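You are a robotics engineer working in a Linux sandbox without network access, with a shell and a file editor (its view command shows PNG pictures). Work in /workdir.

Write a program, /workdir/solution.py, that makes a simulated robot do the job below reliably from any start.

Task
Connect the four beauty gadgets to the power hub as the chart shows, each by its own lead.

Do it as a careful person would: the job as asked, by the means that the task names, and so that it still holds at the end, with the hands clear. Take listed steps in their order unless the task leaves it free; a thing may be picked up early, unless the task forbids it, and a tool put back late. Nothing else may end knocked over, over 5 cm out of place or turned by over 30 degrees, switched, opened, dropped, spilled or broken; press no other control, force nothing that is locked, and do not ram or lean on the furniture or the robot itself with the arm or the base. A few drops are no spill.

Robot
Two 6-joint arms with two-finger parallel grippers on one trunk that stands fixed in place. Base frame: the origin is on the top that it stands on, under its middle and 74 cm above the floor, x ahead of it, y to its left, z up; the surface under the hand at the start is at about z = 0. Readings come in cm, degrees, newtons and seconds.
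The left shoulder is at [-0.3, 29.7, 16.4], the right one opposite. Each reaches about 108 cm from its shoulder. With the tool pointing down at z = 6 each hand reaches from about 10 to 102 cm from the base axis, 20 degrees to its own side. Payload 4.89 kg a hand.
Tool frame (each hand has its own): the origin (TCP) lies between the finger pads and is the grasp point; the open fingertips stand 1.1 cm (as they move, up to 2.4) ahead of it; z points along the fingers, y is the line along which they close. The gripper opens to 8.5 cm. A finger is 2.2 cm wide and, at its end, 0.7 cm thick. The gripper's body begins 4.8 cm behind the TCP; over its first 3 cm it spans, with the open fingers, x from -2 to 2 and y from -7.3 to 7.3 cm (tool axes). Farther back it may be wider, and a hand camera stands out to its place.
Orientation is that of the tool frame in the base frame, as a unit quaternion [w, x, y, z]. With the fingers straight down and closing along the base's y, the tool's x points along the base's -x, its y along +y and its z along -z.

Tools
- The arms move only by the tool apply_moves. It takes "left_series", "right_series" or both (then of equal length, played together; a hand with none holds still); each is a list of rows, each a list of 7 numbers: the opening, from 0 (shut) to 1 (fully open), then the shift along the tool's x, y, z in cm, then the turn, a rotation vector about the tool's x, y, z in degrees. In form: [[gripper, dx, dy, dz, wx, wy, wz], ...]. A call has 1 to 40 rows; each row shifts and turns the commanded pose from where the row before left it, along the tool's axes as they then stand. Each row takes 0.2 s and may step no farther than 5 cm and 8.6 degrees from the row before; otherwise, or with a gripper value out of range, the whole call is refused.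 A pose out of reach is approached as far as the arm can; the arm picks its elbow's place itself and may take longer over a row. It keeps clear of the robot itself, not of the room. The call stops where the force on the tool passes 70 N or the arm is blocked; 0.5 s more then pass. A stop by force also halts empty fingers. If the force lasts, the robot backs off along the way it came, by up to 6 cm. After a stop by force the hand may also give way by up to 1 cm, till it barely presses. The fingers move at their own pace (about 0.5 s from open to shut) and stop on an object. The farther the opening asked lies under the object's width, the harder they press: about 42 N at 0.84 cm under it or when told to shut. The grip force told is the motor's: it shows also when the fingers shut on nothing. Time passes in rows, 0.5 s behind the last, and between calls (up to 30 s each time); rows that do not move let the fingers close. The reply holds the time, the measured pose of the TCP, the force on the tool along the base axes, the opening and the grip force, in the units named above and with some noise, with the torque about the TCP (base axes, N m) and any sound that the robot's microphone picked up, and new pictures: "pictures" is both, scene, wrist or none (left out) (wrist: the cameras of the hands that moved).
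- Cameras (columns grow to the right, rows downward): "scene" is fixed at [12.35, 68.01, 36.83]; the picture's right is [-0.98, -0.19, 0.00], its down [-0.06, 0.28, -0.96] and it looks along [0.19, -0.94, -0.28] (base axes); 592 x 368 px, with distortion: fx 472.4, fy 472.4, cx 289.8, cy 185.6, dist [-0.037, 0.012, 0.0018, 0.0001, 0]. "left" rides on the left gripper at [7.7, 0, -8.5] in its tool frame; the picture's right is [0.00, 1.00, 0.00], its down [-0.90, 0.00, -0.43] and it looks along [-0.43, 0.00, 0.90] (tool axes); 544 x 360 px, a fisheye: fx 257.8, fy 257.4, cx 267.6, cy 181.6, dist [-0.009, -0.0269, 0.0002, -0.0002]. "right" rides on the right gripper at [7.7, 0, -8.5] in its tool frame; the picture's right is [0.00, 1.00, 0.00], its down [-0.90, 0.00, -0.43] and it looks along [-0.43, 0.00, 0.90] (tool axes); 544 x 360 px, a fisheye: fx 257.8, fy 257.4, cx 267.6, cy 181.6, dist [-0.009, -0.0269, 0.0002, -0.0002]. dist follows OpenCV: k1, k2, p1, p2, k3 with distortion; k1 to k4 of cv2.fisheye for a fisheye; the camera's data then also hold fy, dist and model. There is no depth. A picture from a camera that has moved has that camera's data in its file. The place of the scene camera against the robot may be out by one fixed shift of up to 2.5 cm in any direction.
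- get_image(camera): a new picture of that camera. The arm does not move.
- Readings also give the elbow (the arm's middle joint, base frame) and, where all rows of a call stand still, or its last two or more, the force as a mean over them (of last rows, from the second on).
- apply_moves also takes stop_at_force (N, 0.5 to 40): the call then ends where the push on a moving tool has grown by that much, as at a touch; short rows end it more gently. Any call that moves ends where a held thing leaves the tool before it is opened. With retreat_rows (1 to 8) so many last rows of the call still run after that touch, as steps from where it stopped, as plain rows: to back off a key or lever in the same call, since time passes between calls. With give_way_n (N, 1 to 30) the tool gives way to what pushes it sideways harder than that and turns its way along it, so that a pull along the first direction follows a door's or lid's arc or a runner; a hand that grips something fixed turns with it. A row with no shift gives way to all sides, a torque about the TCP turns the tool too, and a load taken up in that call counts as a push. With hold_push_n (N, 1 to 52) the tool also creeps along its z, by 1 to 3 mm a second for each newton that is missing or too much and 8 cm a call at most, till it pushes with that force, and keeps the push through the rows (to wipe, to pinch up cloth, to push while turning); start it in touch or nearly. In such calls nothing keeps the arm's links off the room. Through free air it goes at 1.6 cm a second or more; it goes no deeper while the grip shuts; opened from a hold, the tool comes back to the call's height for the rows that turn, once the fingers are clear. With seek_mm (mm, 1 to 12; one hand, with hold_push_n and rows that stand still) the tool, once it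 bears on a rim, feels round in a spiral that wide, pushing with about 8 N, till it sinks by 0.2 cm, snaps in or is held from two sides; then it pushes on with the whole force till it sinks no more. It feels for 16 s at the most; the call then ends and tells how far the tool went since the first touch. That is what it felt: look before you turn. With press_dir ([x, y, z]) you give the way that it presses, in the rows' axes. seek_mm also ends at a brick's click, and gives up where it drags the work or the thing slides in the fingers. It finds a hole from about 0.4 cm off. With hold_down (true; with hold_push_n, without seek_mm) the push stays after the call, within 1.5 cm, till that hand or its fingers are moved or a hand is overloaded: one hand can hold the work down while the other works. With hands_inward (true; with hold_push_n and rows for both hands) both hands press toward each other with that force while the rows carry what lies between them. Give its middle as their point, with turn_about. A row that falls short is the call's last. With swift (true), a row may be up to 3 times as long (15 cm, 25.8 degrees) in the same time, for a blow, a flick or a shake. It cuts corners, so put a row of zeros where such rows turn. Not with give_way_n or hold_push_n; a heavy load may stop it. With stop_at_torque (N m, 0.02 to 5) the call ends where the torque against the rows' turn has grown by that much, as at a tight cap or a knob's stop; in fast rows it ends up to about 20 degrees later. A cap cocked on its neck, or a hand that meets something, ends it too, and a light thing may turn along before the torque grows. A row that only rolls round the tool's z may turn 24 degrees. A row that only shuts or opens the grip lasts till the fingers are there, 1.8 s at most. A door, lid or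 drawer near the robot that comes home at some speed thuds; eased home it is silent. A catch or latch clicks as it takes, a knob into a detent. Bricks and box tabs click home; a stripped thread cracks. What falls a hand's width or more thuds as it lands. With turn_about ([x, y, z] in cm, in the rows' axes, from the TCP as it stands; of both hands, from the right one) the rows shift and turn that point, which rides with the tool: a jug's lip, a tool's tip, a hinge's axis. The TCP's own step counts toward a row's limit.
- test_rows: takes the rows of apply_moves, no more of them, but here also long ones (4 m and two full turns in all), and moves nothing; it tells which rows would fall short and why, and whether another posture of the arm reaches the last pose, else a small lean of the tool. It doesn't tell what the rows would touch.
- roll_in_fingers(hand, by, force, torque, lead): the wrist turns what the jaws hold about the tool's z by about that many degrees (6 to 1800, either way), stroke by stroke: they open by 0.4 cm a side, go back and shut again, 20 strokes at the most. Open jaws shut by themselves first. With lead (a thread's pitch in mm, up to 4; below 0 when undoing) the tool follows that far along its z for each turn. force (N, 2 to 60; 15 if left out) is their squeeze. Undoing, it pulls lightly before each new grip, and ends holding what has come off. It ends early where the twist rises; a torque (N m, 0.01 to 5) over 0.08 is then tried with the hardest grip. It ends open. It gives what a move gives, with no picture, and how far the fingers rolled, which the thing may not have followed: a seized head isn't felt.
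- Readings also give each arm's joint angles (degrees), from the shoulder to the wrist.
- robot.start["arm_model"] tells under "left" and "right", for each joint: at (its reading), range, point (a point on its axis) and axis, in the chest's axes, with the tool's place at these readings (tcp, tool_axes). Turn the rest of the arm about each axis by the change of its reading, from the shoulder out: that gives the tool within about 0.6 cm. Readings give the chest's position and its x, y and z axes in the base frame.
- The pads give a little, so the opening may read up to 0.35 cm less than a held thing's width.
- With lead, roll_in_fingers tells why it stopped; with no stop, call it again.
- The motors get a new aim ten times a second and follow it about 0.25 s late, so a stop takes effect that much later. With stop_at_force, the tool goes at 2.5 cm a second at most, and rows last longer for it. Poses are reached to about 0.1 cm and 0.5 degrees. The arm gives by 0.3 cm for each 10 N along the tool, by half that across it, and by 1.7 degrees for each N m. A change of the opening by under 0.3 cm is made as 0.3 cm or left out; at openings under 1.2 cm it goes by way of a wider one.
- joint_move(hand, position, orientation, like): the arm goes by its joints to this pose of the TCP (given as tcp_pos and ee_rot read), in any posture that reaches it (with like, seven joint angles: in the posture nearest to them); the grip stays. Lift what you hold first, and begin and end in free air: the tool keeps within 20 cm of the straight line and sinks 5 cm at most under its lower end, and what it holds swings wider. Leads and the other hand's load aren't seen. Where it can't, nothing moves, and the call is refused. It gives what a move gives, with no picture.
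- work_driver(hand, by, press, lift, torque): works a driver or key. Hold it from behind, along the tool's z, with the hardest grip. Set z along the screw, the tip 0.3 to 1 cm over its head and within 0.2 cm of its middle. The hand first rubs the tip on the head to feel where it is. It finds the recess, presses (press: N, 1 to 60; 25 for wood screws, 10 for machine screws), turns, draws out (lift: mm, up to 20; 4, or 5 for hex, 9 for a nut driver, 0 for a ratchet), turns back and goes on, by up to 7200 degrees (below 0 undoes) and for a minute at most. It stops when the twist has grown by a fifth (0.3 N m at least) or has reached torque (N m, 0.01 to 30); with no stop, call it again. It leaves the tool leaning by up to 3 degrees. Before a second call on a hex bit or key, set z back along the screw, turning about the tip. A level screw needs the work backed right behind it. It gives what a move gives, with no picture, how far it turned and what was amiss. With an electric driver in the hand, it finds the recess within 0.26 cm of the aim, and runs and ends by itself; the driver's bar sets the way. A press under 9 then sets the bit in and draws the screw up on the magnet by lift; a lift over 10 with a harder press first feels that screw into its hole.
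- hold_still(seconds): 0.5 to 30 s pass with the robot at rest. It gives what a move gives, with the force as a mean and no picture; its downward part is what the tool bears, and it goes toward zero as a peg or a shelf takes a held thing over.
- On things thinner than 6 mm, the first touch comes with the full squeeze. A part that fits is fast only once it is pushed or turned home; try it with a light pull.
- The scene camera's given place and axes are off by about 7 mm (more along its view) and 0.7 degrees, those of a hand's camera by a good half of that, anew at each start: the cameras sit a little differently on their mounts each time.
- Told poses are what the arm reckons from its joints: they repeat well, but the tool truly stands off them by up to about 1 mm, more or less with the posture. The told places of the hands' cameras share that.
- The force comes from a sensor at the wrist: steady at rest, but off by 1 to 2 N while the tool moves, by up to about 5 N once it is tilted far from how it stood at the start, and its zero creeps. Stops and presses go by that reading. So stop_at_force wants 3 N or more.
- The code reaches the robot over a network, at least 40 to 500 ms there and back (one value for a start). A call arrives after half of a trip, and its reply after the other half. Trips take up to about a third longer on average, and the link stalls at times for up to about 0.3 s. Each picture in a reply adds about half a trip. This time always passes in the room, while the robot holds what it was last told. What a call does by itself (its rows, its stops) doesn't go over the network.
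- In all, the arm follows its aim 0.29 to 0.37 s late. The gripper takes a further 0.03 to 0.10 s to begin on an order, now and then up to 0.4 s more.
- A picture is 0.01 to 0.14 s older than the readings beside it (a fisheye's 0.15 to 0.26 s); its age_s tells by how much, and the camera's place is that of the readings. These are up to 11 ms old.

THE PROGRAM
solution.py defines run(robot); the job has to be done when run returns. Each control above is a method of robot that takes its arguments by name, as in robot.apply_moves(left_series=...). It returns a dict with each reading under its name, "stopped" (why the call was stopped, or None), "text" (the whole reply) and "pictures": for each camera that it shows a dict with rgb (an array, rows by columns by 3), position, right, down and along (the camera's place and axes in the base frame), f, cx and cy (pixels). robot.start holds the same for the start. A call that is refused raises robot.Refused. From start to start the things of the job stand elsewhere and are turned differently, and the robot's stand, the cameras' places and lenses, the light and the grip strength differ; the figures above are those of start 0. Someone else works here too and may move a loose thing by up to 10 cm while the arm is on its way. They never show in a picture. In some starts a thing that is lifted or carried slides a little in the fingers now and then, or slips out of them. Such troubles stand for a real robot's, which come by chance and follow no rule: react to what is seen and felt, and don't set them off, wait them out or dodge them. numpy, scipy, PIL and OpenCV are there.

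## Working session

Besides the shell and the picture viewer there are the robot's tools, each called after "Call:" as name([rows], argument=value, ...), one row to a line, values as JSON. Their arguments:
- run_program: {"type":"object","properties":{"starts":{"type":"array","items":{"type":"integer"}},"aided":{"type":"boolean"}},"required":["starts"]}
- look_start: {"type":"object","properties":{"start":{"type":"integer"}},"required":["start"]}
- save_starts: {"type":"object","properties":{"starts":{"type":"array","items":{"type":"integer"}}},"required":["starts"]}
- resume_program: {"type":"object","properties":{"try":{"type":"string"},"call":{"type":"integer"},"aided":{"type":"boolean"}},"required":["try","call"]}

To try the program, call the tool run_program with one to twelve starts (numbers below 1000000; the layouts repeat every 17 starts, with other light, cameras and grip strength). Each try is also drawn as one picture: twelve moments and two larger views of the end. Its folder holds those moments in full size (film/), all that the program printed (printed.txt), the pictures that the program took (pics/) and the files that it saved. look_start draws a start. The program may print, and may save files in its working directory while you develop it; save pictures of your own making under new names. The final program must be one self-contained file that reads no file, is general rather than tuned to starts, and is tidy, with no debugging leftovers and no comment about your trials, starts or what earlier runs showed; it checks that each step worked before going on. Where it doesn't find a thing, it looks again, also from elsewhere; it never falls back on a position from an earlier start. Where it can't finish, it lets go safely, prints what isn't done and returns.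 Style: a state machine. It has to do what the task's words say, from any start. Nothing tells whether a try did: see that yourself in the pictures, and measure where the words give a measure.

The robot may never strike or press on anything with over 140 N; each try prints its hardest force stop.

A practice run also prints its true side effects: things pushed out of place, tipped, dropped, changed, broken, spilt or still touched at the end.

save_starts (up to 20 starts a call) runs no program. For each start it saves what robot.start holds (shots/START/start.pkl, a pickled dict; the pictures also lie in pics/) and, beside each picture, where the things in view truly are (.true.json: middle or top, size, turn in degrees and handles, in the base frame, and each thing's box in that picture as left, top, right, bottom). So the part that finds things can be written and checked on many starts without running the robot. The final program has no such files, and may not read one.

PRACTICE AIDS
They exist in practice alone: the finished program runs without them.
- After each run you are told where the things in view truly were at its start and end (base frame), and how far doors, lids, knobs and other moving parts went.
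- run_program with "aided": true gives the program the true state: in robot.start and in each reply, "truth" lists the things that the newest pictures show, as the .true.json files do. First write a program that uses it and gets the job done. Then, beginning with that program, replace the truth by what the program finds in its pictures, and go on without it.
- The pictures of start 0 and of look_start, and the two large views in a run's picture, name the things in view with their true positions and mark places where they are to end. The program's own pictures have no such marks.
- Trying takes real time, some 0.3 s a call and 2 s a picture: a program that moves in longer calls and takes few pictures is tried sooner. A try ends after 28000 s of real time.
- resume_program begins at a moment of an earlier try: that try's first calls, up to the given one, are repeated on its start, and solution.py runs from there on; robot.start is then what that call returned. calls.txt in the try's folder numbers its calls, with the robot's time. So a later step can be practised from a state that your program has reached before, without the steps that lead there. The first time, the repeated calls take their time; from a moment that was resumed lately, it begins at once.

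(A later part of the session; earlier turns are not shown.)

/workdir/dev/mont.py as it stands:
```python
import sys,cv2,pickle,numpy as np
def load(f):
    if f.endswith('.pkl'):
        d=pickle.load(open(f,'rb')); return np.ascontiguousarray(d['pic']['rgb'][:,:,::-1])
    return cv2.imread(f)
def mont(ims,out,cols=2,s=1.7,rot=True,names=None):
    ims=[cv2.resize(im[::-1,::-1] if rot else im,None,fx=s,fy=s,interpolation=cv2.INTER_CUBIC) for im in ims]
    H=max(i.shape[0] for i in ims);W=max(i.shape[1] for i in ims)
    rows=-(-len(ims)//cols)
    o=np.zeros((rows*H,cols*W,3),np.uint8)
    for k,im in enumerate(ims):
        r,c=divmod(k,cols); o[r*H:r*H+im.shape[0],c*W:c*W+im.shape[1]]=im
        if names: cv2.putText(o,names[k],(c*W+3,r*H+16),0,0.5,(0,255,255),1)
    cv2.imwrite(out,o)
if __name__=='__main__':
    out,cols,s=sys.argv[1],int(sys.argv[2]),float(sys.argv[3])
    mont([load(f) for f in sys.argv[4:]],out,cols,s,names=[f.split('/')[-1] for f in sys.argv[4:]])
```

```bash
cd /workdir && cat src/40_hand.py src/50_job.py
```

```text
# ---------------------------------------------------------------- moving the hand

class Pose(namedtuple("Pose", "place yaw lean roll", defaults=(0.0,))):
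    """A pose of the tool: the TCP, the heading, the fingers' lean toward it and the roll about it."""

    def axes(self):
        return attitude(self.yaw, self.lean, self.roll) @ DOWN

    def shifted(self, by):
        return self._replace(place=self.place + by)

    def raised_to(self, height):
        return self.shifted(UP * (height - self.place[2]))


def fingertips_at(place, yaw, lean, roll=0.0):
    """The pose that puts the nearly shut fingertips at a place."""
    pose = Pose(np.asarray(place, float), yaw, lean, roll)
    return pose.shifted(-SHUT_TIP * pose.axes()[:, 2])


def hand_hull(opening):
    """Points on the outside of the fingers, the gripper's body, the camera and the wrist (tool frame)."""
    half = opening / 2
    side = [(x, half + y, z) for x in (-1.1, 1.1) for y, z in ((0, 2.4), (0.8, 2.4), (1.3, 1.0), (1.3, -0.5))]
    side += [(x, y, z) for x in (-2, 2) for y, z in ((half + 2.3, -1.3), (half / 2 + 4.4, -3.4), (7, -5.3), (7, -7.5))]
    points = side + [(x, -y, z) for x, y, z in side]
    points += [(7.7 + x, y, -8.5 + z) for x in (-2, 2.5) for y in (-2.5, 2.5) for z in (-2.5, 1.5)]
    return np.vstack([points] + [np.roll(ring(z, radius), -1, 1) for z, radius in ((-8, 4), (-13, 4), (-19, 5))])


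class Hand:
    """One hand, moved through poses in the base frame. It keeps track of the pose that it was last told."""

    def __init__(self, robot, side):
        self.robot, self.side, self.reply = robot, side, robot.start
        self.camera = Camera(robot.start, side)
        self.place, self.axes = self.measured()
        self.yaw, self.opening = 0.0, FULL_OPENING
        self.snaps = 0

    def measured(self):
        return np.array(self.reply[self.side + "_tcp_pos"], float), axes_of(self.reply[self.side + "_ee_rot"])

    def force(self):
        return np.array(self.reply.get(self.side + "_mean force", self.reply[self.side + "_wrist_force"]), float)

    def width(self):
        return float(self.reply[self.side + "_width"])

    def pose(self):
        yaw, pitch, roll = Rotation.from_matrix(self.axes @ DOWN).as_euler("ZYX", degrees=True)
        return Pose(self.place, self.yaw + wrap(yaw - self.yaw), -pitch, roll)

    def path(self, goals, step, turn):
        poses, last = [], self.pose()
        for goal in goals:
            swing = np.abs(np.subtract(goal[1:], last[1:])).sum()
            count = int(max(1, np.ceil(np.linalg.norm(goal.place - last.place) / step), np.ceil(swing / turn)))
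            for share in np.arange(1, count + 1) / count:
                poses.append(Pose(*(a + share * (b - a) for a, b in zip(last, goal))))
            last = goal
        return poses

    def rows(self, poses):
        rows, place, axes = [], self.place, self.axes
        for pose in poses:
            change = np.append((pose.place - place) @ axes, np.degrees(rotvec_of(axes.T @ pose.axes())))
            rows.append([self.opening / FULL_OPENING] + change.round(5).tolist())
            place, axes = pose.place, pose.axes()
        return rows

    def reaches(self, *goals):
        rows = self.rows(self.path(goals, 60.0, 90.0))
        return "every row is in reach" in self.robot.test_rows(**{self.side + "_series": rows})["text"]

    def move(self, *goals, opening=None, step=4.0, turn=8.0, rest=0, loaded=False, **options):
        """Goes through the poses and rests there for some rows. False if it was stopped or fell short."""
        if opening is not None:
            self.opening = float(np.clip(opening, 0, FULL_OPENING))
        poses = self.path(goals, step, turn)
        poses += [poses[-1] if poses else self.pose()] * rest
        pictures = options.pop("pictures", "none")
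        while poses:
            now, poses = poses[:40], poses[40:]
            self.reply = self.robot.apply_moves(**{self.side + "_series": self.rows(now)}, **options,
                                                pictures="none" if poses else pictures)
            text = self.reply["text"]
            self.snaps += any(line.startswith("heard") and "snap" in line for line in text.splitlines())
            trace("call", self.reply["stopped"], [l for l in text.splitlines() if not l.startswith(("time_s", "left", "right", "chest", "stop"))]) if self.reply["stopped"] or "leant" in text or "reach" in text or "heard" in text and "heard: snap\n" not in text + "\n" else 0  #DBG
            place, axes = self.measured()
            if self.reply["stopped"] or "out of reach" in text:
                self.yaw = min(now, key=lambda pose: np.linalg.norm(pose.axes() - axes)).yaw
                self.place, self.axes = place, axes
                return False
            self.place, self.axes, self.yaw = now[-1].place, now[-1].axes(), now[-1].yaw
            if not loaded:
                self.place = self.place + 0.3 * (place - self.place)
                self.axes = self.axes @ turned(0.3 * rotvec_of(self.axes.T @ axes))
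        return True

    def grip(self, opening):
        self.move(opening=opening, rest=2, loaded=True)
        return self.width()

    def look(self, *goals, **options):
        """Moves, comes to rest and takes a picture."""
        self.move(*goals, rest=2, pictures="wrist", **options)
        pictures = self.reply.get("pictures") or {}
        if self.side not in pictures or self.reply["stopped"]:
            pictures = self.robot.get_image(camera=self.side)["pictures"]
        view = View(pictures[self.side], self.camera, self.width())
        keep(view)  #DBG
        return view

    def camera_at(self, place, lean):
        """The pose with the heading straight ahead that puts the camera at a place."""
        pose = Pose(np.asarray(place, float), 0.0, lean)
        return pose.shifted(-pose.axes() @ self.camera.told_place)


def tool_pose_at(robot, side, angles):
    """The TCP and the tool's quaternion at given joint angles."""
    model = robot.start["arm_model"][side]
    axes, shift = np.eye(3), np.array(robot.start["chest position"], float)
    for angle, at, axis, point in zip(angles, model["at"], model["axis"], np.array(model["point"])):
        turn = turned(np.radians(angle - at) * np.array(axis))
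        shift, axes = shift + axes @ (point - turn @ point), axes @ turn
    quaternion = Rotation.from_matrix(axes @ np.array(model["tool_axes"]).T).as_quat()
    return (shift + axes @ model["tcp"]).tolist(), np.roll(quaternion, 1).tolist()


# ---------------------------------------------------------------- the job

LEAN = 15.0            # degrees, of the fingers while they hold a plug
HOLD_AT = -1.45        # cm from the front of a plug's body: where the fingertips hold it
SIDE_GAP = 0.45        # cm between each open finger and the plug
CARRY_HEIGHT = 5.5     # cm, of the fingertips
MOST_PUSH = 55.0       # N
STIFFNESS = 26.0       # N/cm, of the arm behind a plug
MOST_TRIES = 7         # for each end of a lead
PARKED = [15.0, -5.0, 0.0, 45.0, 100.0, 90.0, 0.0]
SEARCH = ((0, 0), (0, 0.13), (0, -0.13), (0.13, 0), (-0.13, 0), (0, 0.28), (0, -0.28))
# Ways to hold a plug (turn, lean, roll). Only the first serves for plugging in, the others for moving it.
HOLDS = ((0, LEAN, 0), (0, -10, 0), (0, LEAN, 25), (0, LEAN, -25),
         (180, 0, 0), (180, 25, 0), (180, 0, 25), (180, 0, -25), (0, 35, 0), (0, -30, 0))


class End:
    """One end of a connection: a port and the lead that belongs in it."""

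    def __init__(self, colour, model, number):
        self.colour, self.model, self.number = colour, model, number
        self.kind = model.ports[number][1]
        self.seated = None
        self.tries = 0

    def __str__(self):
        port = f"port {self.number + 1} of the " if self.model is HUB else "the "
        return f"the {self.colour} lead in {port}{self.model.name}"


def clutter(plan, plug, along):
    """How much cord lies where the open fingers would stand, at this place along the plug (0 to 1)."""
    half = plug.kind.width / 2
    xs, ys = grid(along + np.arange(-1.3, 1.31, CELL), np.arange(-1, 1.01, 0.05) * (half + SIDE_GAP + 0.85))
    points = plug.place + np.stack([xs, ys, 0 * xs], -1) @ attitude(plug.yaw()).T
    own = plan.at(plan.masks[plug.colour], points)
    foreign = plan.at(plan.leads, points) - own
    return float(np.mean(foreign * (np.abs(ys) > half - 0.2) + own * (np.abs(ys) > half + 0.4)))


def way_in(plug):
    """How far ahead of their hold the fingers can come down clear of all cords; None if nowhere."""
    for shift in sorted(np.arange(-6, 5.1, 0.5), key=lambda shift: abs(shift + 0.4) if shift else 0):
        if clutter(plug.plan, plug, HOLD_AT + shift) < 0.008:
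            return float(shift)
    return None


def hand_yaw(yaw):
    """The heading within the wrist's range."""
    return (yaw + 235) % 360 - 235


class Job:
    """The state machine. Each state is a method that returns the next state, or None at the end."""

    def __init__(self, robot):
        self.robot, self.hand = robot, Hand(robot, "left")
        self.ends = [End(colour, *port) for number, (colour, gadget) in enumerate(CHART)
                     for port in ((HUB, number), (gadget, 0))]
        self.devices, self.loose, self.plans = {}, [], []
        self.end = self.plug = self.hold = self.held = self.taken_at = None
        self.pokes, self.port_lost = 0, False

    def run(self):
        state = self.make_room
        while state is not None:
            state = state()
        self.finish()

    # ---- where things are

    def front(self):
        return self.devices[HUB].place[0]

    def port(self, end):
        return self.devices[end.model].port(end.number)

    def open_ends(self, colour=None):
        return [end for end in self.ends if end.seated is None and colour in (None, end.colour)]

    def other_end(self, end):
        return next(other for other in self.ends if other.colour == end.colour and other is not end)

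    def is_clear(self, pose, opening):
        """Whether the hand keeps off the devices and the plugs in them."""
        points = pose.place + hand_hull(opening) @ pose.axes().T
        seated = [end.seated.at(along) for end in self.ends if end.seated for along in (-1, -2, -3)]
        return not (any(device.holds(points, 0.25).any() for device in self.devices.values())
                    or any(np.linalg.norm(points - place, axis=1).min() < 1.3 for place in seated))

    def look_from(self, pose):
        """Lifts the empty hand clear of the cords, opens it and takes a picture from a pose."""
        now = self.hand.pose()
        if now.place[2] < 9:
            self.hand.move(now.raised_to(10.0))
        return self.hand.look(pose, opening=FULL_OPENING)

    def look_down(self, x, y, height):
        """A map of the table around a place."""
        view = self.look_from(self.hand.camera_at([min(x, self.front() - 11), y, height], -15.0))
        return Plan(view, view.eye(), 0.65 * height + 3, self.front() - 0.3)

    def loose_plugs(self, plans, colour):
        """The plugs of a lead that lie on the table, each as the map shows it that has it most in the middle."""
        kinds = {end.kind for end in self.open_ends(colour)}
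        plugs = []
        for plan in plans if kinds else ():
            seated = [plan.view.at_height(plan.view.project(end.seated.at(along)), 0.5)
                      for end in self.ends if end.seated and end.colour == colour for along in (0, -1, -2, -3)]
            plugs += [plug for plug in plugs_in(plan, colour, kinds)
                      if plug.sureness > 0.15 and all(np.linalg.norm(plug.middle() - place) > 1.3 for place in seated)]
        best = []
        for plug in sorted(plugs, key=lambda p: 0.02 * np.linalg.norm((p.place - p.plan.view.eye())[:2]) - p.sureness):
            if all(np.linalg.norm(plug.middle() - other.middle()) > 1.3 + (other.plan is not plug.plan) for other in best):
                best.append(plug)
        return best[:len(self.open_ends(colour))]

    def still_seated(self, end, plans):
        """Whether a map's picture shows the plug where it went home."""
        for plan in plans:
            if plan.view.sees(np.array([end.seated.at(0, side) for side in (-1, 1)])).all():
                plug = end.seated.copy().refine([plan.view], SEATED)
                trace("   seated", str(end), plug.fit, plug.place - end.seated.place, plug.yaw()) if plug.fit < 0.5 or np.linalg.norm(plug.place - end.seated.place) > 0.35 else 0  #DBG
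                if plug.fit > 0.3 and np.linalg.norm(plug.place - end.seated.place) < 0.6:
                    return True
        return False

    # ---- states: getting ready

    def make_room(self):
        """Takes the right arm up and out of the way: the left one reaches everything."""
        right = Hand(self.robot, "right")
        self.hand.move(Pose(np.array([32.0, 10.0, 32.0]), 0.0, 0.0))
        right.move(Pose(np.array([42.0, right.place[1], 45.0]), 0.0, 0.0))
        position, orientation = tool_pose_at(self.robot, "right", PARKED)
        self.robot.joint_move(hand="right", position=position, orientation=orientation, like=PARKED)
        return self.calibrate

    def calibrate(self):
        views = [self.look_from(self.hand.camera_at([24.0, y, 31.0], -15.0)) for y in (10.0, -10.0, -28.0)]
        misfit = calibrate(views)
        learn_table_colour(views)
        trace("calibrate", misfit, self.hand.camera.error)  #DBG
        return self.find_devices

    def find_devices(self):
        views = [self.look_from(Pose(np.array([28.0, y, 15.0]), 0.0, 22.0)) for y in (-34.0, -14.0, 8.0)]
        for model in MODELS:
            device = find_device(views, model)
            trace(model.name, device and (device.place.round(2).tolist(), round(device.yaw, 1), round(device.score, 2)))  #DBG
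            if device:
                self.devices[model] = device
        self.port_lost = False
        return self.survey if HUB in self.devices else None

    def survey(self):
        """Checks the plugs that are in, and finds the loose ones."""
        ys = self.devices[HUB].place[1] + np.array([19.0, 0.0, -19.0])
        self.plans = [self.look_down(self.front() - 17, y, 31.0) for y in ys[::1 if self.hand.place[1] > ys[1] else -1]]
        for end in self.ends:
            if end.seated and not self.still_seated(end, self.plans):
                if not self.still_seated(end, [self.look_down(self.front(), end.seated.place[1], 22.0)]):
                    trace("UNSEATED", str(end))  #DBG
                    end.seated, self.port_lost = None, True
        if self.port_lost:
            return self.find_devices
        self.loose = [plug for colour, _ in CHART for plug in self.loose_plugs(self.plans, colour)]
        trace("loose", *[f"{p.colour[:3]}{p.kind.name[-1]}({p.place[0]:.0f},{p.place[1]:.0f},{p.yaw():.0f})s{p.sureness:.1f}w{way_in(p)}" for p in self.loose])  #DBG
        return self.choose

    def trouble(self, end, plug):
        """How unwelcome it is to take this plug to this port next."""
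        way, other = way_in(plug), self.other_end(end)
        cost = 15 * end.tries + (25 if way is None else 6 if way else 0) + 10 * (1 - plug.sureness)
        cost += 40 * (plug.kind is not end.kind)
        if other.model not in self.devices:
            return cost + 100
        port, other_port = self.port(end), self.port(other)
        if other.seated is None:
            cost += 15
            for mate in (p for p in self.loose if p.colour == plug.colour and p is not plug):
                side = np.sign(plug.place[1] - mate.place[1])
                crossing = side * (port[1] - mate.place[1]) < 2 or side * (port[1] - other_port[1]) < 0
                cost += crossing * (6 if end.kind is BARREL else 20) + 6 * (way_in(mate) != 0)
                cost += 0.5 * max(0.0, np.linalg.norm(mate.place - port) - 22)
        loop = (port + other_port) / 2 - [5, 0, 0]
        covered = [p for p in self.loose if p.colour != end.colour
                   and np.linalg.norm((p.middle() - loop)[:2]) < abs(port[1] - other_port[1]) / 2 + 3]
        return cost + 4 * len(covered)

    def choose(self):
        choices = [(end, plug) for end in self.open_ends() for plug in self.loose
                   if end.model in self.devices and end.tries < MOST_TRIES and plug.colour == end.colour]
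        if not choices:
            return None
        self.end, self.plug = min(choices, key=lambda choice: self.trouble(*choice))
        self.end.tries += 1
        trace("==", str(self.end), "try", self.end.tries)  #DBG
        return self.inspect

    # ---- states: taking a plug

    def holding(self, plug, hold, height):
        """The pose for a hold of the plug, with the lowest corner of the fingertips at a height."""
        turn, lean, roll = hold
        dip = FINGER_HALF_WIDTH * abs(np.sin(np.radians(lean))) + 2.2 * abs(np.sin(np.radians(roll)))
        return fingertips_at(plug.at(HOLD_AT) * [1, 1, 0] + UP * (height + dip), hand_yaw(plug.yaw() + turn), lean, roll)

    def inspect(self):
        """Looks at the chosen plug from straight above, picks a hold, and looks again from over that hold."""
        was, kind = self.plug.middle(), self.end.kind
        plugs = self.loose_plugs([self.look_down(was[0] - 2, was[1], 22.0)], self.end.colour)
        plugs = [plug for plug in plugs if np.linalg.norm(plug.middle() - was) < 2.5]
        if not plugs:
            trace("GONE")  #DBG
            return self.survey
        plug = self.plug = plugs[0]
        if plug.kind is not kind:
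            trace("OTHER KIND")  #DBG
            self.end = self.other_end(self.end)
        opening = plug.kind.width + 2 * SIDE_GAP
        for self.hold in HOLDS:
            poses = [self.holding(plug, self.hold, height) for height in (5.2, 0.1)]
            if all(self.is_clear(pose, opening) for pose in poses) and self.hand.reaches(*poses):
                break
        else:
            trace("NO HOLD")  #DBG
            return self.survey
        view = self.hand.look(poses[0].shifted(2 * UP), poses[0], opening=opening)
        plug.refine([plug.plan.view, view], PROPPED)
        trace("plug", plug.place, "ypr", Rotation.from_matrix(plug.axes).as_euler("ZYX", degrees=True).round().tolist(), "fit", plug.fit, "way", way_in(plug), self.hold if self.hold != HOLDS[0] else "")  #DBG
        return self.grasp if plug.fit > 0.35 else self.survey

    def grasp(self):
        """Comes down where no cord lies, slides along the plug to the hold, and shuts the fingers."""
        hand, plug = self.hand, self.plug
        raised = plug.middle()[2] - plug.kind.height / 2
        if raised < 0.18 and abs(plug.pitch()) < 6:
            plug.place, plug.axes = plug.place * [1, 1, 0] + UP * plug.kind.height / 2, attitude(plug.yaw())
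        hold = self.holding(plug, self.hold, 0.13 + max(0.0, raised - 0.5))
        down = self.holding(plug, self.hold, 0.13).shifted(heading(plug.yaw()) * (way_in(plug) or 0.0))
        if not self.is_clear(down, hand.opening):
            down = hold
        hand.move(down.raised_to(hand.place[2]), down.shifted(2 * UP), step=2.5)
        landed = hand.move(down, hold, step=0.5, rest=1, stop_at_force=8)
        width = hand.grip(0.0)
        place, axes = hand.measured()
        self.taken_at = hand.pose()
        lying = attitude(self.taken_at.yaw - self.hold[0], plug.pitch())
        self.held = Plug(plug.colour, plug.kind, (plug.place - place) @ axes * [1, 0, 1], axes.T @ lying)
        trace("grasp", landed, "width", width, "held", self.held.place)  #DBG
        if abs(width - plug.kind.width + 0.03) < 0.14:
            return self.carry if self.hold == HOLDS[0] else self.put_down
        if abs(width - plug.kind.height) < 0.14:
            return self.put_down
        hand.grip(plug.kind.width + 2 * SIDE_GAP)
        return self.survey

    def lift(self):
        """Draws the held plug back from under any cord and lifts it."""
        start = self.hand.pose()
        back = -heading(self.held_plug().yaw())
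        if not self.is_clear(start.shifted(1.5 * back), self.hand.width()):
            back = 0 * back
        lifted = start.shifted(1.5 * back + UP * CARRY_HEIGHT)
        self.hand.move(start.shifted(1.5 * back + 0.6 * UP), lifted, step=1.5)
        if abs(start.yaw) > 30 and start.place[0] > self.front() - 10:
            self.hand.move(lifted.shifted([self.front() - 10 - start.place[0], 0, 0]), step=2.0)

    def free_place(self):
        """The place near the port where a plug and the fingers around it would have most room."""
        port = self.port(self.end)
        xs, ys = grid(np.arange(-4.5, 3.1, 0.3), np.arange(-2.4, 2.5, 0.3))
        room = np.stack([xs, ys, 0 * xs], -1)

        def cost(place):
            plan = min(self.plans, key=lambda plan: abs(plan.view.eye()[1] - place[1]))
            others = plan.leads - plan.masks[self.end.colour]
            return 150 * plan.at(others, place + room).mean() + np.linalg.norm(place - port * [1, 1, 0] + [9, 0, 0])

        return min((port * [1, 1, 0] + [x, y, 0] for x in range(-15, -6) for y in range(-6, 7)), key=cost)

    def put_down(self):
        """Lays the held plug on a free place, pointing at the devices; one that is held on edge is tipped over."""
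        hand, taken = self.hand, self.taken_at
        if hand.place[2] < taken.place[2] + 1:
            self.lift()
        else:
            hand.move(hand.pose().shifted([-2.5, 0, 0]), hand.pose().shifted([-4, 0, 3]), step=1.5)
        yaw = 0.0 if self.hold[0] == 0 else -140.0 if taken.yaw < 0 else 100.0
        on_edge = hand.width() < self.held.kind.width - 0.25
        roll, height = ((-1) ** self.end.tries * 40.0, 1.9) if on_edge else (taken.roll, 0.6 + abs(taken.roll) / 25)
        goal = fingertips_at(self.free_place() + UP * height, yaw, taken.lean, roll)
        trace("PUT DOWN", goal.place, "on edge", on_edge)  #DBG
        hand.move(goal.raised_to(hand.place[2]), step=2.0)
        hand.move(goal, step=0.5, stop_at_force=6)
        hand.grip(self.held.kind.width + 1.2)
        hand.move(hand.pose().shifted(-4 * hand.axes[:, 2]), step=1.5)
        self.held = None
        return self.survey

    # ---- states: plugging in

    def held_plug(self):
        place, axes = self.hand.measured()
        return Plug(self.held.colour, self.held.kind, place + axes @ self.held.place, axes @ self.held.axes)

    def before_port(self, gap, across=0.0, up=0.0):
        """The tool's pose with the plug level and its tip this far in front of its port."""
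        yaw = self.devices[self.end.model].yaw
        place = self.port(self.end) + attitude(yaw) @ [-gap - self.held.kind.tip, across, up]
        pose = Pose(place, yaw, float(np.degrees(np.arctan2(self.held.axes[2, 0], -self.held.axes[0, 0]))))
        return pose.shifted(-pose.axes() @ self.held.place)

    def depth(self):
        """How far the held plug's tip is behind the device's face."""
        yaw = self.devices[self.end.model].yaw
        return float((self.held_plug().at(self.held.kind.tip) - self.port(self.end)) @ heading(yaw))

    def carry(self):
        self.lift()
        over = self.before_port(3.0).raised_to(self.hand.place[2])
        self.pokes = 0
        return self.align if self.hand.move(over, step=2.0, stop_at_force=9) else self.put_down

    def align(self):
        """Holds the plug before its port, and sees in one picture how it sits in the fingers and where the port is."""
        hand, end, device = self.hand, self.end, self.devices[self.end.model]
        view = hand.look(self.before_port(1.1), step=0.7)
        if hand.width() < end.kind.height - 0.3:
            trace("DROPPED", hand.width())  #DBG
            hand.grip(2.0)
            return self.survey
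        thought = self.held_plug()
        plug = thought.copy()
        plug.in_hand = True
        plug.refine([view], IN_HAND, (0.6, 0.35, 0.2))
        shift = plug.at(end.kind.tip) - thought.at(end.kind.tip)
        window = (end.kind.width / 2 - 0.05, end.kind.socket_height / 2 + 0.25)
        port, likeness = port_near(view, self.port(end), device.yaw, end.kind, (0.35, 0.8), window)
        port = view.at_height(view.project(port), PORT_HEIGHT)
        trace("align w", hand.width(), "mid", (plug.middle() - thought.middle())[2], "tip", shift[2], "pitch", plug.pitch(), "fit", plug.fit, "port", port[:2], (port - self.port(end))[:2], likeness)  #DBG
        if likeness < 0.55:
            self.port_lost = True
            return self.put_down
        device.place = device.place + port - self.port(end)
        if plug.fit < 0.3 or abs(shift[2]) > 0.6 or abs(hand.width() - end.kind.width) > 0.2:
            return self.put_down
        if abs(plug.middle()[2] - thought.middle()[2]) > 0.16:
            self.held.place = (plug.place - view.tcp) @ view.axes * [1, 0, 1]
            self.held.axes = view.axes.T @ plug.axes
        return self.insert

    def insert(self):
        """Pushes the plug in, step by step and giving way sideways, until it snaps home."""
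        hand, end = self.hand, self.end
        into = heading(self.devices[end.model].yaw)
        ready = self.before_port(0.35, *SEARCH[self.pokes])
        hand.move(ready, step=0.5, rest=1)
        aim, snaps, home = ready.shifted(into * 0.75), hand.snaps, False
        log = []  #DBG
        for _ in range(14):
            hand.move(aim, step=0.25, rest=2, loaded=True)
            push = -float(hand.force() @ into)
            log.append(f"{self.depth():.2f}/{push:.0f}" + "!" * (hand.snaps > snaps))  #DBG
            if home or push > MOST_PUSH - 3 or push > 22 and self.depth() < 0.25 and hand.snaps == snaps:
                break
            home = hand.snaps > snaps
            aim = aim.shifted(into * min(0.4, (MOST_PUSH - push) / STIFFNESS) + (hand.force() + push * into) / 70)
        trace("  push", self.pokes, *log, (self.held_plug().at(end.kind.tip) - self.port(end))[1:], hand.force()[1:])  #DBG
        if hand.snaps > snaps:
            return self.release
        self.pokes += 1
        hand.move(self.before_port(0.6, *SEARCH[self.pokes - 1]), step=0.5)
        return self.align if self.pokes < len(SEARCH) else self.put_down

    def release(self):
        hand, end = self.hand, self.end
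        end.seated, self.held = self.held_plug(), None
        hand.move(hand.pose()._replace(place=hand.measured()[0]), step=0.5, rest=1, loaded=True)
        hand.grip(end.kind.width + 0.8)
        hand.move(hand.pose().shifted(-3 * hand.axes[:, 2]), step=1.0)
        return self.survey

    def finish(self):
        for end in self.open_ends():
            print("Not done:", end)


def run(robot):
    Job(robot).run()
```

```bash
cd /workdir && ls runs | tail -20 && ls runs/011_start3 | head -80 && cat dev/vm.py dev/lib.py dev/build.py && ls dev
```

```text
008_start17
008_start18
008_start19
008_start20
008_start21
008_start22
008_start23
008_start24
008_start25
009_start26
009_start27
009_start28
009_start29
009_start30
009_start31
010_start0
011_start1
011_start3
011_start5
011_start6
calls.txt
film
film.png
pics
printed.txt
solution.py
v001.pkl
v002.pkl
v003.pkl
v004.pkl
v005.pkl
v006.pkl
v007.pkl
v008.pkl
v009.pkl
v010.pkl
v011.pkl
v012.pkl
v013.pkl
v014.pkl
v015.pkl
v016.pkl
v017.pkl
v018.pkl
v019.pkl
v020.pkl
v021.pkl
v022.pkl
v023.pkl
v024.pkl
v025.pkl
v026.pkl
v027.pkl
v028.pkl
v029.pkl
v030.pkl
v031.pkl
v032.pkl
v033.pkl
v034.pkl
v035.pkl
v036.pkl
v037.pkl
v038.pkl
v039.pkl
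v040.pkl
v041.pkl
v042.pkl
v043.pkl
v044.pkl
v045.pkl
v046.pkl
v047.pkl
v048.pkl
v049.pkl
v050.pkl
v051.pkl
v052.pkl
v053.pkl
v054.pkl
v055.pkl
v056.pkl
v057.pkl
v058.pkl
v059.pkl
v060.pkl
v061.pkl
v062.pkl
v063.pkl
v064.pkl
v065.pkl
v066.pkl
v067.pkl
v068.pkl
v069.pkl
v070.pkl
v071.pkl
v072.pkl
v073.pkl
v074.pkl
import sys,pickle,numpy as np
sys.path.insert(0,'/workdir/dev')
from mont import mont
# vm.py cols scale run:n,n,n run:n ...
ims=[];names=[]
for a in sys.argv[3:]:
    r,ns=a.split(':')
    import glob; r=glob.glob(f'/workdir/runs/{r}')[0]
    for n in ns.split(','):
        f=sorted(glob.glob(r+'/v*.pkl'))[-1] if n=='e' else f'{r}/v{int(n):03d}.pkl'
        ims.append(np.ascontiguousarray(pickle.load(open(f,'rb'))['rgb'][:,:,::-1])); names.append(r.split('/')[-1]+' '+f[-7:-4])
mont(ims,'/workdir/view/m.png',int(sys.argv[1]),float(sys.argv[2]),names=names)
import glob,pickle,json,sys,re
for _f in sorted(glob.glob('/workdir/src/*.py')): exec(compile(open(_f).read(),_f,'exec'))
DATA=sorted(glob.glob('/workdir/runs/00[89]_start*'))
def start_no(d): return int(re.search(r'start(\d+)',d).group(1))
def mount_of(d):
    return Camera(pickle.load(open(f'/workdir/shots/{start_no(d)%17}/start.pkl','rb')),'left')
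def loadv(d,n,m):
    p=pickle.load(open(f'{d}/{n}.pkl','rb')); return View(p['pic'],m,p['last']['left_width'])
def truth(d): return pickle.load(open(d+'/truth.pkl','rb'))
def bgr(a): return np.clip(a,0,255).astype(np.uint8)[:,:,::-1].copy()

def setup(d):
    m=mount_of(d); vs=[loadv(d,f'top{i}',m) for i in range(3)]; calibrate(vs); learn_table_colour(vs); return m,vs
def true_plugs(d):
    out=[]
    for t in truth(d):
        if 'plug' in t['name']:
            k={1.2:BARREL,1.8:USB_A,1.4:USB_C}[t['size'][0]]
            out.append((t['name'].split()[0],k,np.array(t['centre']),t['yaw']+90,t['tilt']))
    return out
def V(run,n):
    d=pickle.load(open(f'{run}/v{n:03d}.pkl','rb')); v=View.__new__(View); v.__dict__.update(d)
    c=Camera.__new__(Camera); c.__dict__.update(d['camera']); v.camera=c; v.rgb=v.rgb.astype(np.float32); return v
import glob,sys
s=''.join(open(f).read() for f in sorted(glob.glob('/workdir/src/*.py')))
if 'final' in sys.argv: s=''.join(l for l in s.splitlines(True) if not l.rstrip().endswith('#DBG'))
open('/workdir/solution.py','w').write(s); compile(s,'s','exec'); print(len(s.splitlines()),'lines')
base0.py
base1.py
build.py
cam0.py
lib.py
mont.py
mounts.pkl
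t1.py
t10.py
t11.py
t12.py
t2.py
t3.py
t4.py
t5.py
t6.py
t7.py
t8.py
t9.py
vm.py
```

```bash
cd /workdir && for s in 3 6; do echo == $s; cat runs/011_start$s/printed.txt | cut -c1-260 | head -90; done
```

```text
== 3
[3] calibrate 0.11 [0.32, -0.16, 0.56, -0.5, 0.61, 0.18]
[6] power hub ([42.43, -8.5, 2.96], -0.2, 1.98)
[6] lit mirror ([42.48, 15.84, 2.96], -0.4, 1.88)
[6] nail drill ([42.47, 5.22, 2.96], 0.2, 1.96)
[6] wax warmer ([42.39, -22.37, 2.96], -0.3, 1.89)
[6] brush washer ([42.47, -33.0, 2.96], -0.1, 1.96)
[9] loose redl(39,-8,-4)s1.0w0.0 redl(38,-15,-4)s1.0w0.0 bluC(33,10,26)s0.9w0.0 bluA(30,16,27)s0.9w0.0 blal(28,-29,-2)s1.0w0.0 blal(28,-23,-2)s1.0w0.0 yelA(31,-10,7)s0.9w0.0 yelC(32,-17,8)s0.8w0.0
[9] == the red lead in the lit mirror try 1
[11] plug [38.87, -7.76, 0.64] ypr [-4.0, -1.0, -1.0] fit 0.92 way 0.0 
[11] grasp True width 1.12 held [-1.43, 0.0, 2.68]
[12] align w 1.12 mid 0.06 tip 0.06 pitch 0.07 fit 0.84 port [42.5, 15.82] [0.02, -0.02] 0.97
[12]   push 0 0.20/6 0.40/11 0.60/15 1.04/16! 1.25/22! [-0.02, -0.08] [0.87, 2.1]
[15] loose redl(36,-14,-47)s0.9w0.0 bluA(30,16,28)s0.9w0.0 bluC(33,10,27)s0.3w4.5 blal(28,-29,-2)s1.0w0.0 blal(28,-23,-2)s1.0w0.0 yelA(32,-5,21)s0.8w0.5 yelA(32,-17,8)s0.8w0.0
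[15] == the red lead in port 1 of the power hub try 1
[17] plug [35.89, -14.32, 0.59] ypr [-47.0, -1.0, 7.0] fit 0.89 way 0.0 
[17] grasp True width 1.16 held [-1.46, -0.0, 2.6]
[18] align w 1.16 mid 0.01 tip 0.01 pitch 0.11 fit 0.74 port [42.46, -3.08] [0.01, 0.03] 0.97
[18]   push 0 0.28/4 0.57/7 0.99/7! 1.12/13! [0.03, -0.02] [0.71, 1.6]
[21] loose bluC(33,10,26)s0.9w0.0 bluA(30,16,28)s0.9w0.0 blal(28,-29,-1)s1.0w0.0 blal(28,-23,-1)s1.0w0.0 yelA(32,-5,22)s0.9w0.0 yelA(32,-17,8)s0.9w0.0
[21] == the yellow lead in port 4 of the power hub try 1
[23] plug [32.28, -4.97, 0.41] ypr [22.0, 0.0, 3.0] fit 0.86 way 0.0 
[23] grasp True width 1.8 held [-1.49, 0.0, 2.69]
[24] align w 1.8 mid -0.04 tip -0.12 pitch -2.06 fit 0.95 port [42.5, -13.89] [0.07, -0.01] 0.98
[24]   push 0 0.24/4 0.43/9 0.84/10 1.01/15! 1.01/26! [0.01, 0.03] [0.4, 3.79]
[27] loose bluC(33,10,26)s0.9w0.0 bluA(30,16,28)s0.9w0.0 blal(28,-29,-1)s1.0w0.0 blal(28,-23,-2)s1.0w0.0 yelC(32,-17,9)s1.0w0.0
[27] == the yellow lead in the brush washer try 1
[29] plug [32.28, -16.73, 0.42] ypr [9.0, 0.0, -2.0] fit 0.8 way 0.0 
[29] grasp True width 1.4 held [-1.41, 0.0, 2.75]
[30] align w 1.4 mid 0.0 tip 0.03 pitch 0.88 fit 0.92 port [42.53, -32.98] [0.06, 0.02] 0.96
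[30]   push 0 0.06/8 0.20/13 0.64/15! 0.72/21! [-0.04, 0.04] [3.22, 1.57]
[33] loose bluC(33,10,26)s0.9w0.0 bluA(30,16,28)s0.9w0.0 blal(28,-29,-1)s1.0w0.0 blal(29,-23,-0)s0.7w0.5
[33] == the blue lead in the wax warmer try 1
[35] plug [32.6, 9.78, 0.42] ypr [26.0, 2.0, 2.0] fit 0.82 way 0.0 
[35] grasp True width 1.4 held [-1.38, 0.0, 2.75]
[35] call stopped in row 10 (left hand): the force on the tool changed by as much as was asked; the commanded pose now lies on the row's line, as far along as the tool got []
[35] PUT DOWN [32.77, -22.38, 2.92] on edge False
[38]    seated the red lead in port 1 of the power hub 0.65 [-1.09, -0.54, 0.01] 2.6
[39]    seated the red lead in port 1 of the power hub 0.85 [-1.19, -0.58, 0.01] 3.37
[39] UNSEATED the red lead in port 1 of the power hub
[39]    seated the red lead in the lit mirror 0.96 [-0.62, -0.41, 0.02] 6.96
[40]    seated the red lead in the lit mirror 0.92 [-0.57, -0.45, 0.02] 6.51
[40] UNSEATED the red lead in the lit mirror
[40]    seated the yellow lead in port 4 of the power hub 0.93 [-0.33, -0.48, 0.0] 3.62
[43] power hub ([42.02, -8.99, 2.96], -0.3, 1.67)
[43] lit mirror None
[43] nail drill ([42.43, 5.23, 2.96], 0.0, 1.95)
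[43] wax warmer ([42.43, -22.38, 2.96], -0.9, 1.88)
[43] brush washer None
[46]    seated the yellow lead in port 4 of the power hub 0.9 [-0.27, -0.5, 0.0] 4.53
[46] loose redl(43,-3,7)s0.6w-1.5 redl(42,16,12)s0.2w0.0 bluA(28,-1,61)s0.9w-1.5 bluC(35,-22,-2)s0.9w0.0 blal(28,-29,-2)s0.9w-1.0 blal(29,-23,1)s0.6wNone
[46] == the blue lead in port 2 of the power hub try 1
[48] plug [27.57, -1.26, 0.36] ypr [60.0, 2.0, 0.0] fit 0.89 way -1.5 
[48] grasp True width 1.8 held [-1.44, -0.0, 2.66]
[49] align w 1.8 mid -0.02 tip -0.09 pitch -1.74 fit 0.91 port [41.77, -7.18] [-0.26, 0.01] 0.94
[49]   push 0 0.18/5 0.38/11 0.68/15 0.91/19 1.57/14! 1.70/20! [0.42, 0.01] [5.79, 1.38]
[52] loose bluC(35,-23,-24)s0.8w0.0 blal(28,-29,-2)s1.0w0.0 blal(29,-23,-2)s0.8w0.5
[52] == the blue lead in the wax warmer try 2
[54] plug [34.81, -22.76, 0.59] ypr [-23.0, 5.0, -6.0] fit 0.86 way 0.0 
[54] grasp True width 1.4 held [-1.43, -0.0, 2.58]
[55] align w 1.4 mid -0.05 tip -0.11 pitch -1.68 fit 0.88 port [42.45, -22.38] [0.02, -0.01] 0.97
[55]   push 0 0.06/10 0.51/10 0.81/11! 0.82/22! [-0.04, 0.11] [2.49, 2.41]
[58] loose blal(28,-29,-2)s1.0w0.0 blal(29,-23,-2)s0.8w0.5
[58] == the black lead in port 3 of the power hub try 1
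[60] plug [28.1, -29.39, 0.64] ypr [-2.0, 0.0, -12.0] fit 0.87 way 0.0 
[60] grasp True width 1.16 held [-1.55, 0.0, 2.59]
[61] align w 1.16 mid -0.0 tip -0.0 pitch -0.05 fit 0.84 port [42.6, -10.29] [0.85, 0.49] 0.56
[61]   push 0 0.17/7 0.44/11 0.58/17 1.01/17! 1.30/21! [-0.06, 0.05] [1.71, 3.99]
[64]    seated the black lead in port 3 of the power hub 0.89 [-0.46, 0.04, 0.01] -0.36
[64] loose redl(44,16,7)s0.6w-2.0 redl(43,-3,1)s0.4w0.0 blal(29,-23,-2)s0.7w0.5
[64] == the black lead in the nail drill try 1
[66] plug [28.99, -22.75, 0.59] ypr [-2.0, -0.0, -0.0] fit 0.85 way 0.5 
[66] call stopped in row 6 (left hand): the force on the tool changed by as much as was asked; the commanded pose now lies on the row's line, as far along as the tool got []
[66] grasp False width 0.0 held [-0.78, 0.0, 3.35]
[69]    seated the black lead in port 3 of the power hub 0.92 [-0.47, 0.05, 0.01] -0.0
[69] loose redl(43,16,7)s0.6w-1.5 redl(43,-3,2)s0.3w0.0 blal(29,-24,-43)s0.8w1.0
[69] == the black lead in the nail drill try 2
[71] plug [29.06, -24.35, 0.63] ypr [-43.0, -0.0, -0.0] fit 0.81 way 1.0 
[71] grasp True width 1.12 held [-1.38, 0.0, 2.66]
[71] call stopped in row 7 (left hand): the force on the tool changed by as much as was asked; the commanded pose now lies on the row's line, as far along as the tool got []
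[71] call None ['heard: pop']
[71] PUT DOWN [34.81, 3.23, 2.92] on edge False
[74]    seated the blue lead in port 2 of the power hub 0.86 [-0.53, 0.62, 0.01] -4.21
[75]    seated the blue lead in port 2 of the power hub 0.87 [-0.55, 0.57, 0.02] -4.76
[75] UNSEATED the blue lead in port 2 of the power hub
[75]    seated the black lead in port 3 of the power hub 0.34 [0.63, 0.36, -0.01] -3.0
[76]    seated the black lead in port 3 of the power hub 0.45 [-0.52, 0.51, 0.01] -4.03
[76] UNSEATED the black lead in port 3 of the power hub
[76]    seated the yellow lead in port 4 of the power hub 0.32 [-0.09, 0.49, 0.0] -6.0
[76]    seated the yellow lead in the brush washer 0.0 [0.0, 0.0, 0.0] -0.21
[77]    seated the yellow lead in the brush washer 0.0 [0.0, 0.0, 0.0] -0.21
== 6
[3] calibrate 0.09 [0.29, 0.08, -0.39, 0.01, -0.03, 0.03]
[6] power hub ([42.4, -8.45, 2.96], -0.4, 1.98)
[6] lit mirror ([42.37, 15.83, 2.96], 1.0, 1.9)
[6] nail drill ([42.36, 5.25, 2.96], -0.8, 1.96)
[6] wax warmer ([42.35, -22.31, 2.96], -0.3, 1.88)
[6] brush washer ([42.37, -32.97, 2.96], 0.1, 1.96)
[9] loose redl(33,-7,-6)s1.0w0.0 redl(33,-1,-5)s0.9w0.0 bluC(38,14,-10)s0.8w0.0 blal(33,-27,23)s1.0w0.0 blal(35,-33,23)s1.0w0.0 yelA(34,-16,-20)s0.9w0.0 yelC(32,-22,-18)s0.8w0.0
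[9] == the red lead in port 1 of the power hub try 1
[11] plug [32.59, -7.39, 0.6] ypr [-6.0, -2.0, 3.0] fit 0.92 way 0.0 
[11] grasp True width 1.16 held [-1.43, -0.0, 2.61]
[12] align w 1.16 mid -0.03 tip -0.04 pitch 0.05 fit 0.94 port [42.43, -3.07] [-0.02, -0.01] 0.99
[12]   push 0 0.25/5 0.50/9 0.65/17 0.81/23 1.12/24 1.51/26 1.50/36 1.51/47 1.51/56 [-0.05, -0.01] [1.1, 5.65]
[13] align w 1.08 mid -0.82 tip -0.77 pitch 1.15 fit 0.53 port [41.56, -3.24] [-0.86, -0.18] 0.86
[13] PUT DOWN [31.94, -3.24, 2.92] on edge False
[13] call stopped in row 11 (left hand): the force on the tool changed by as much as was asked; the commanded pose now lies on the row's line, as far along as the tool got []
[16] loose redl(33,-3,4)s1.0w0.0 redl(36,1,1)s1.0w0.0 bluC(38,14,-9)s0.9w0.0 blal(33,-27,23)s1.0w0.0 blal(35,-33,23)s1.0w0.0 yelA(34,-16,-20)s0.9w0.0 yelC(32,-22,-18)s0.8w0.0
[16] == the red lead in the lit mirror try 1
[18] plug [35.66, 1.09, 0.54] ypr [1.0, -2.0, 0.0] fit 0.85 way 0.0 
[18] grasp True width 1.16 held [-1.46, -0.0, 2.57]
[19] align w 1.16 mid -0.2 tip -0.21 pitch -0.38 fit 0.95 port [42.43, 15.84] [0.06, 0.02] 0.99
[19]   push 0 0.35/3 0.55/9 0.77/12 1.15/13! 1.28/22! [0.0, -0.03] [-0.76, 3.18]
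[22] loose redl(33,-4,-46)s0.9w0.0 bluC(38,14,-12)s0.8w-4.5 blal(33,-27,23)s0.9w0.0 blal(35,-33,23)s1.0w0.0 yelA(34,-16,-20)s0.9w0.0 yelA(32,-22,-17)s0.8w0.0
[22] == the red lead in port 1 of the power hub try 2
[24] plug [33.59, -3.97, 0.63] ypr [-46.0, -3.0, -2.0] fit 0.94 way 0.0 
[24] grasp True width 1.16 held [-1.46, -0.0, 2.6]
[25] align w 1.16 mid -0.01 tip -0.02 pitch -0.19 fit 0.91 port [41.55, -3.23] [-0.01, 0.01] 0.99
[25]   push 0 0.21/4 0.59/7 0.96/6 1.29/8 1.49/15 1.63/21 1.84/25 2.20/27 2.40/34 2.39/45 2.40/55 [0.14, -0.04] [-2.17, 5.11]
[26] align w 1.08 mid -0.86 tip -0.81 pitch 1.12 fit 0.64 port [41.67, -3.24] [0.11, -0.01] 0.99
[26] PUT DOWN [32.05, -3.24, 2.92] on edge False
[26] call stopped in row 11 (left hand): the force on the tool changed by as much as was asked; the commanded pose now lies on the row's line, as far along as the tool got []
[29] loose redl(33,-4,-48)s1.0w0.0 bluC(38,14,-11)s0.9w-4.5 blal(33,-27,23)s1.0w0.0 blal(35,-33,23)s1.0w0.0 yelA(34,-16,-20)s0.9w0.0 yelC(32,-22,-16)s0.8w0.0
[29] == the yellow lead in port 4 of the power hub try 1
[31] plug [34.14, -15.77, 0.39] ypr [-20.0, 4.0, 0.0] fit 0.83 way 0.0 
[31] grasp True width 1.8 held [-1.42, -0.0, 2.66]
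[32] align w 1.8 mid -0.02 tip -0.11 pitch -2.0 fit 0.96 port [42.17, -14.05] [0.58, -0.01] 0.98
[32]   push 0 0.18/4 0.53/7 0.74/11 1.04/15! 1.06/24! [-0.06, 0.05] [0.54, 2.54]
[35] loose redl(33,-4,-48)s0.9w0.0 bluC(38,14,-10)s0.8w-4.5 blal(33,-27,23)s0.9w0.0 blal(35,-33,23)s0.9w0.0 yelC(32,-22,-19)s0.8w0.0
[35] == the yellow lead in the brush washer try 1
[37] plug [31.83, -22.2, 0.46] ypr [-21.0, 2.0, -0.0] fit 0.82 way 0.0 
[37] grasp True width 1.4 held [-1.41, -0.0, 2.71]
[38] align w 1.4 mid 0.06 tip 0.07 pitch 0.54 fit 0.96 port [42.45, -32.99] [0.09, -0.02] 0.95
[38]   push 0 0.16/6 0.39/9 0.74/11! 0.75/20! [0.02, 0.01] [1.58, 1.79]
[41] loose redl(33,-4,-48)s0.9w0.0 bluC(38,14,-10)s0.8w-4.5 blal(35,-33,24)s0.9w-1.0 blal(33,-27,23)s0.8w0.5
[41] == the blue lead in the wax warmer try 1
[43] plug [37.61, 14.37, 0.46] ypr [-11.0, 0.0, -6.0] fit 0.72 way -4.5 
[43] grasp True width 1.4 held [-1.48, -0.0, 2.68]
[43] call stopped in row 12 (left hand): the force on the tool changed by as much as was asked; the commanded pose now lies on the row's line, as far along as the tool got []
[43] PUT DOWN [32.73, -22.31, 2.92] on edge False
[43] call stopped in row 6 (left hand): the force on the tool passed its limit at 91 N (the readings are from after the stop); the commanded pose is now the measured one ['heard: thud']
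[46]    seated the red lead in the lit mirror 0.94 [-0.63, -0.41, 0.02] 7.48
[47]    seated the red lead in the lit mirror 0.92 [-0.67, -0.43, 0.02] 7.25
[47] UNSEATED the red lead in the lit mirror
[50] power hub ([42.03, -8.73, 2.96], 2.7, 1.8)
[50] lit mirror None
[50] nail drill ([42.3, 5.26, 2.96], -0.3, 1.83)
[50] wax warmer ([42.44, -22.3, 2.96], 0.1, 1.89)
[50] brush washer None
[53] loose redl(31,-13,-144)s0.9w0.0 redl(43,16,7)s0.4w0.0 bluA(37,18,54)s1.0w0.0 bluC(35,-12,-53)s0.4w1.5 blal(35,-33,23)s0.9w-1.0 blal(33,-27,24)s0.8w0.5
[53] == the blue lead in port 2 of the power hub try 1
[55] plug [36.98, 17.94, 0.43] ypr [54.0, 1.0, -2.0] fit 0.85 way 0.0 
[55] call stopped in row 4 (left hand): the force on the tool changed by as much as was asked; the commanded pose now lies on the row's line, as far along as the tool got []
[55] grasp False width 0.0 held [-1.16, 0.0, 3.91]
[58] loose redl(30,-13,-142)s1.0w0.0 redl(43,16,9)s0.3w0.0 bluA(37,18,54)s0.9w0.0 bluC(35,-12,-52)s0.6w0.5 blal(35,-33,24)s0.9w-1.0 blal(33,-27,24)s0.8w0.5
[58] == the black lead in port 3 of the power hub try 1
[60] plug [35.39, -32.88, 0.56] ypr [23.0, -2.0, -3.0] fit 0.95 way -1.0 
[60] grasp True width 1.16 held [-1.41, 0.0, 2.55]
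[61] align w 1.16 mid -0.05 tip -0.05 pitch 0.12 fit 0.93 port [42.13, -10.56] [0.02, -0.03] 0.98
[61]   push 0 0.28/5 0.47/10 0.63/17 1.10/17! 1.24/22! [0.21, -0.02] [2.81, 1.89]
[64] loose redl(30,-13,-143)s0.9w-5.0 redl(42,16,10)s0.2w0.0 bluA(37,18,54)s1.0w0.0 bluC(35,-12,-53)s0.6w-3.5
[64] == the blue lead in port 2 of the power hub try 2
[66] plug [36.95, 17.94, 0.46] ypr [54.0, 1.0, -1.0] fit 0.89 way 0.0 
[66] grasp True width 1.8 held [-1.4, 0.0, 2.71]
[67] align w 1.8 mid -0.03 tip -0.1 pitch -1.52 fit 0.9 port [42.1, -6.79] [0.14, 0.17] 0.98
[67]   push 0 0.25/6 0.49/9 0.94/9 1.30/13! 1.33/21! [0.1, 0.03] [-0.96, 3.77]
[70] loose redl(30,-13,-149)s0.9wNone redl(43,16,8)s0.4w0.0 bluC(36,-12,-40)s0.5w-4.0
[70] == the blue lead in the wax warmer try 2
[72] plug [35.54, -12.39, 0.41] ypr [-40.0, 6.0, -1.0] fit 0.62 way -4.0 
[72] grasp True width 0.28 held [-1.49, 0.0, 2.78]
[75] loose redl(32,-15,-144)s0.7wNone redl(43,16,9)s0.3w-0.5 bluC(37,-14,-33)s0.4w-4.5 blal(32,-30,-45)s0.2w-4.5
[75] == the black lead in the nail drill try 1
[77] plug [32.1, -30.4, 0.6] ypr [-44.0, 0.0, -111.0] fit 0.55 way -5.0 
[77] grasp True width 1.12 held [-1.44, 0.0, 2.57]
[77] call stopped in row 10 (left hand): the force on the tool changed by as much as was asked; the commanded pose now lies on the row's line, as far along as the tool got []
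[77] call None ['heard: pop']
[77] PUT DOWN [32.68, 5.27, 2.92] on edge False
[80]    seated the blue lead in port 2 of the power hub 0.85 [-0.59, 0.69, 0.01] -3.27
[81]    seated the blue lead in port 2 of the power hub 0.74 [-0.56, 0.6, 0.02] -5.39
[81] UNSEATED the blue lead in port 2 of the power hub
[81]    seated the black lead in port 3 of the power hub 0.25 [0.46, 0.4, -0.01] 9.21
[82]    seated the black lead in port 3 of the power hub 0.16 [0.5, 0.06, -0.01] -1.61
```

```bash
cd /workdir && python3 dev/vm.py 3 1.0 011_start3:7,8,9,31,32,33,36,37,38,62,63,64
```

```text
(no output)
```

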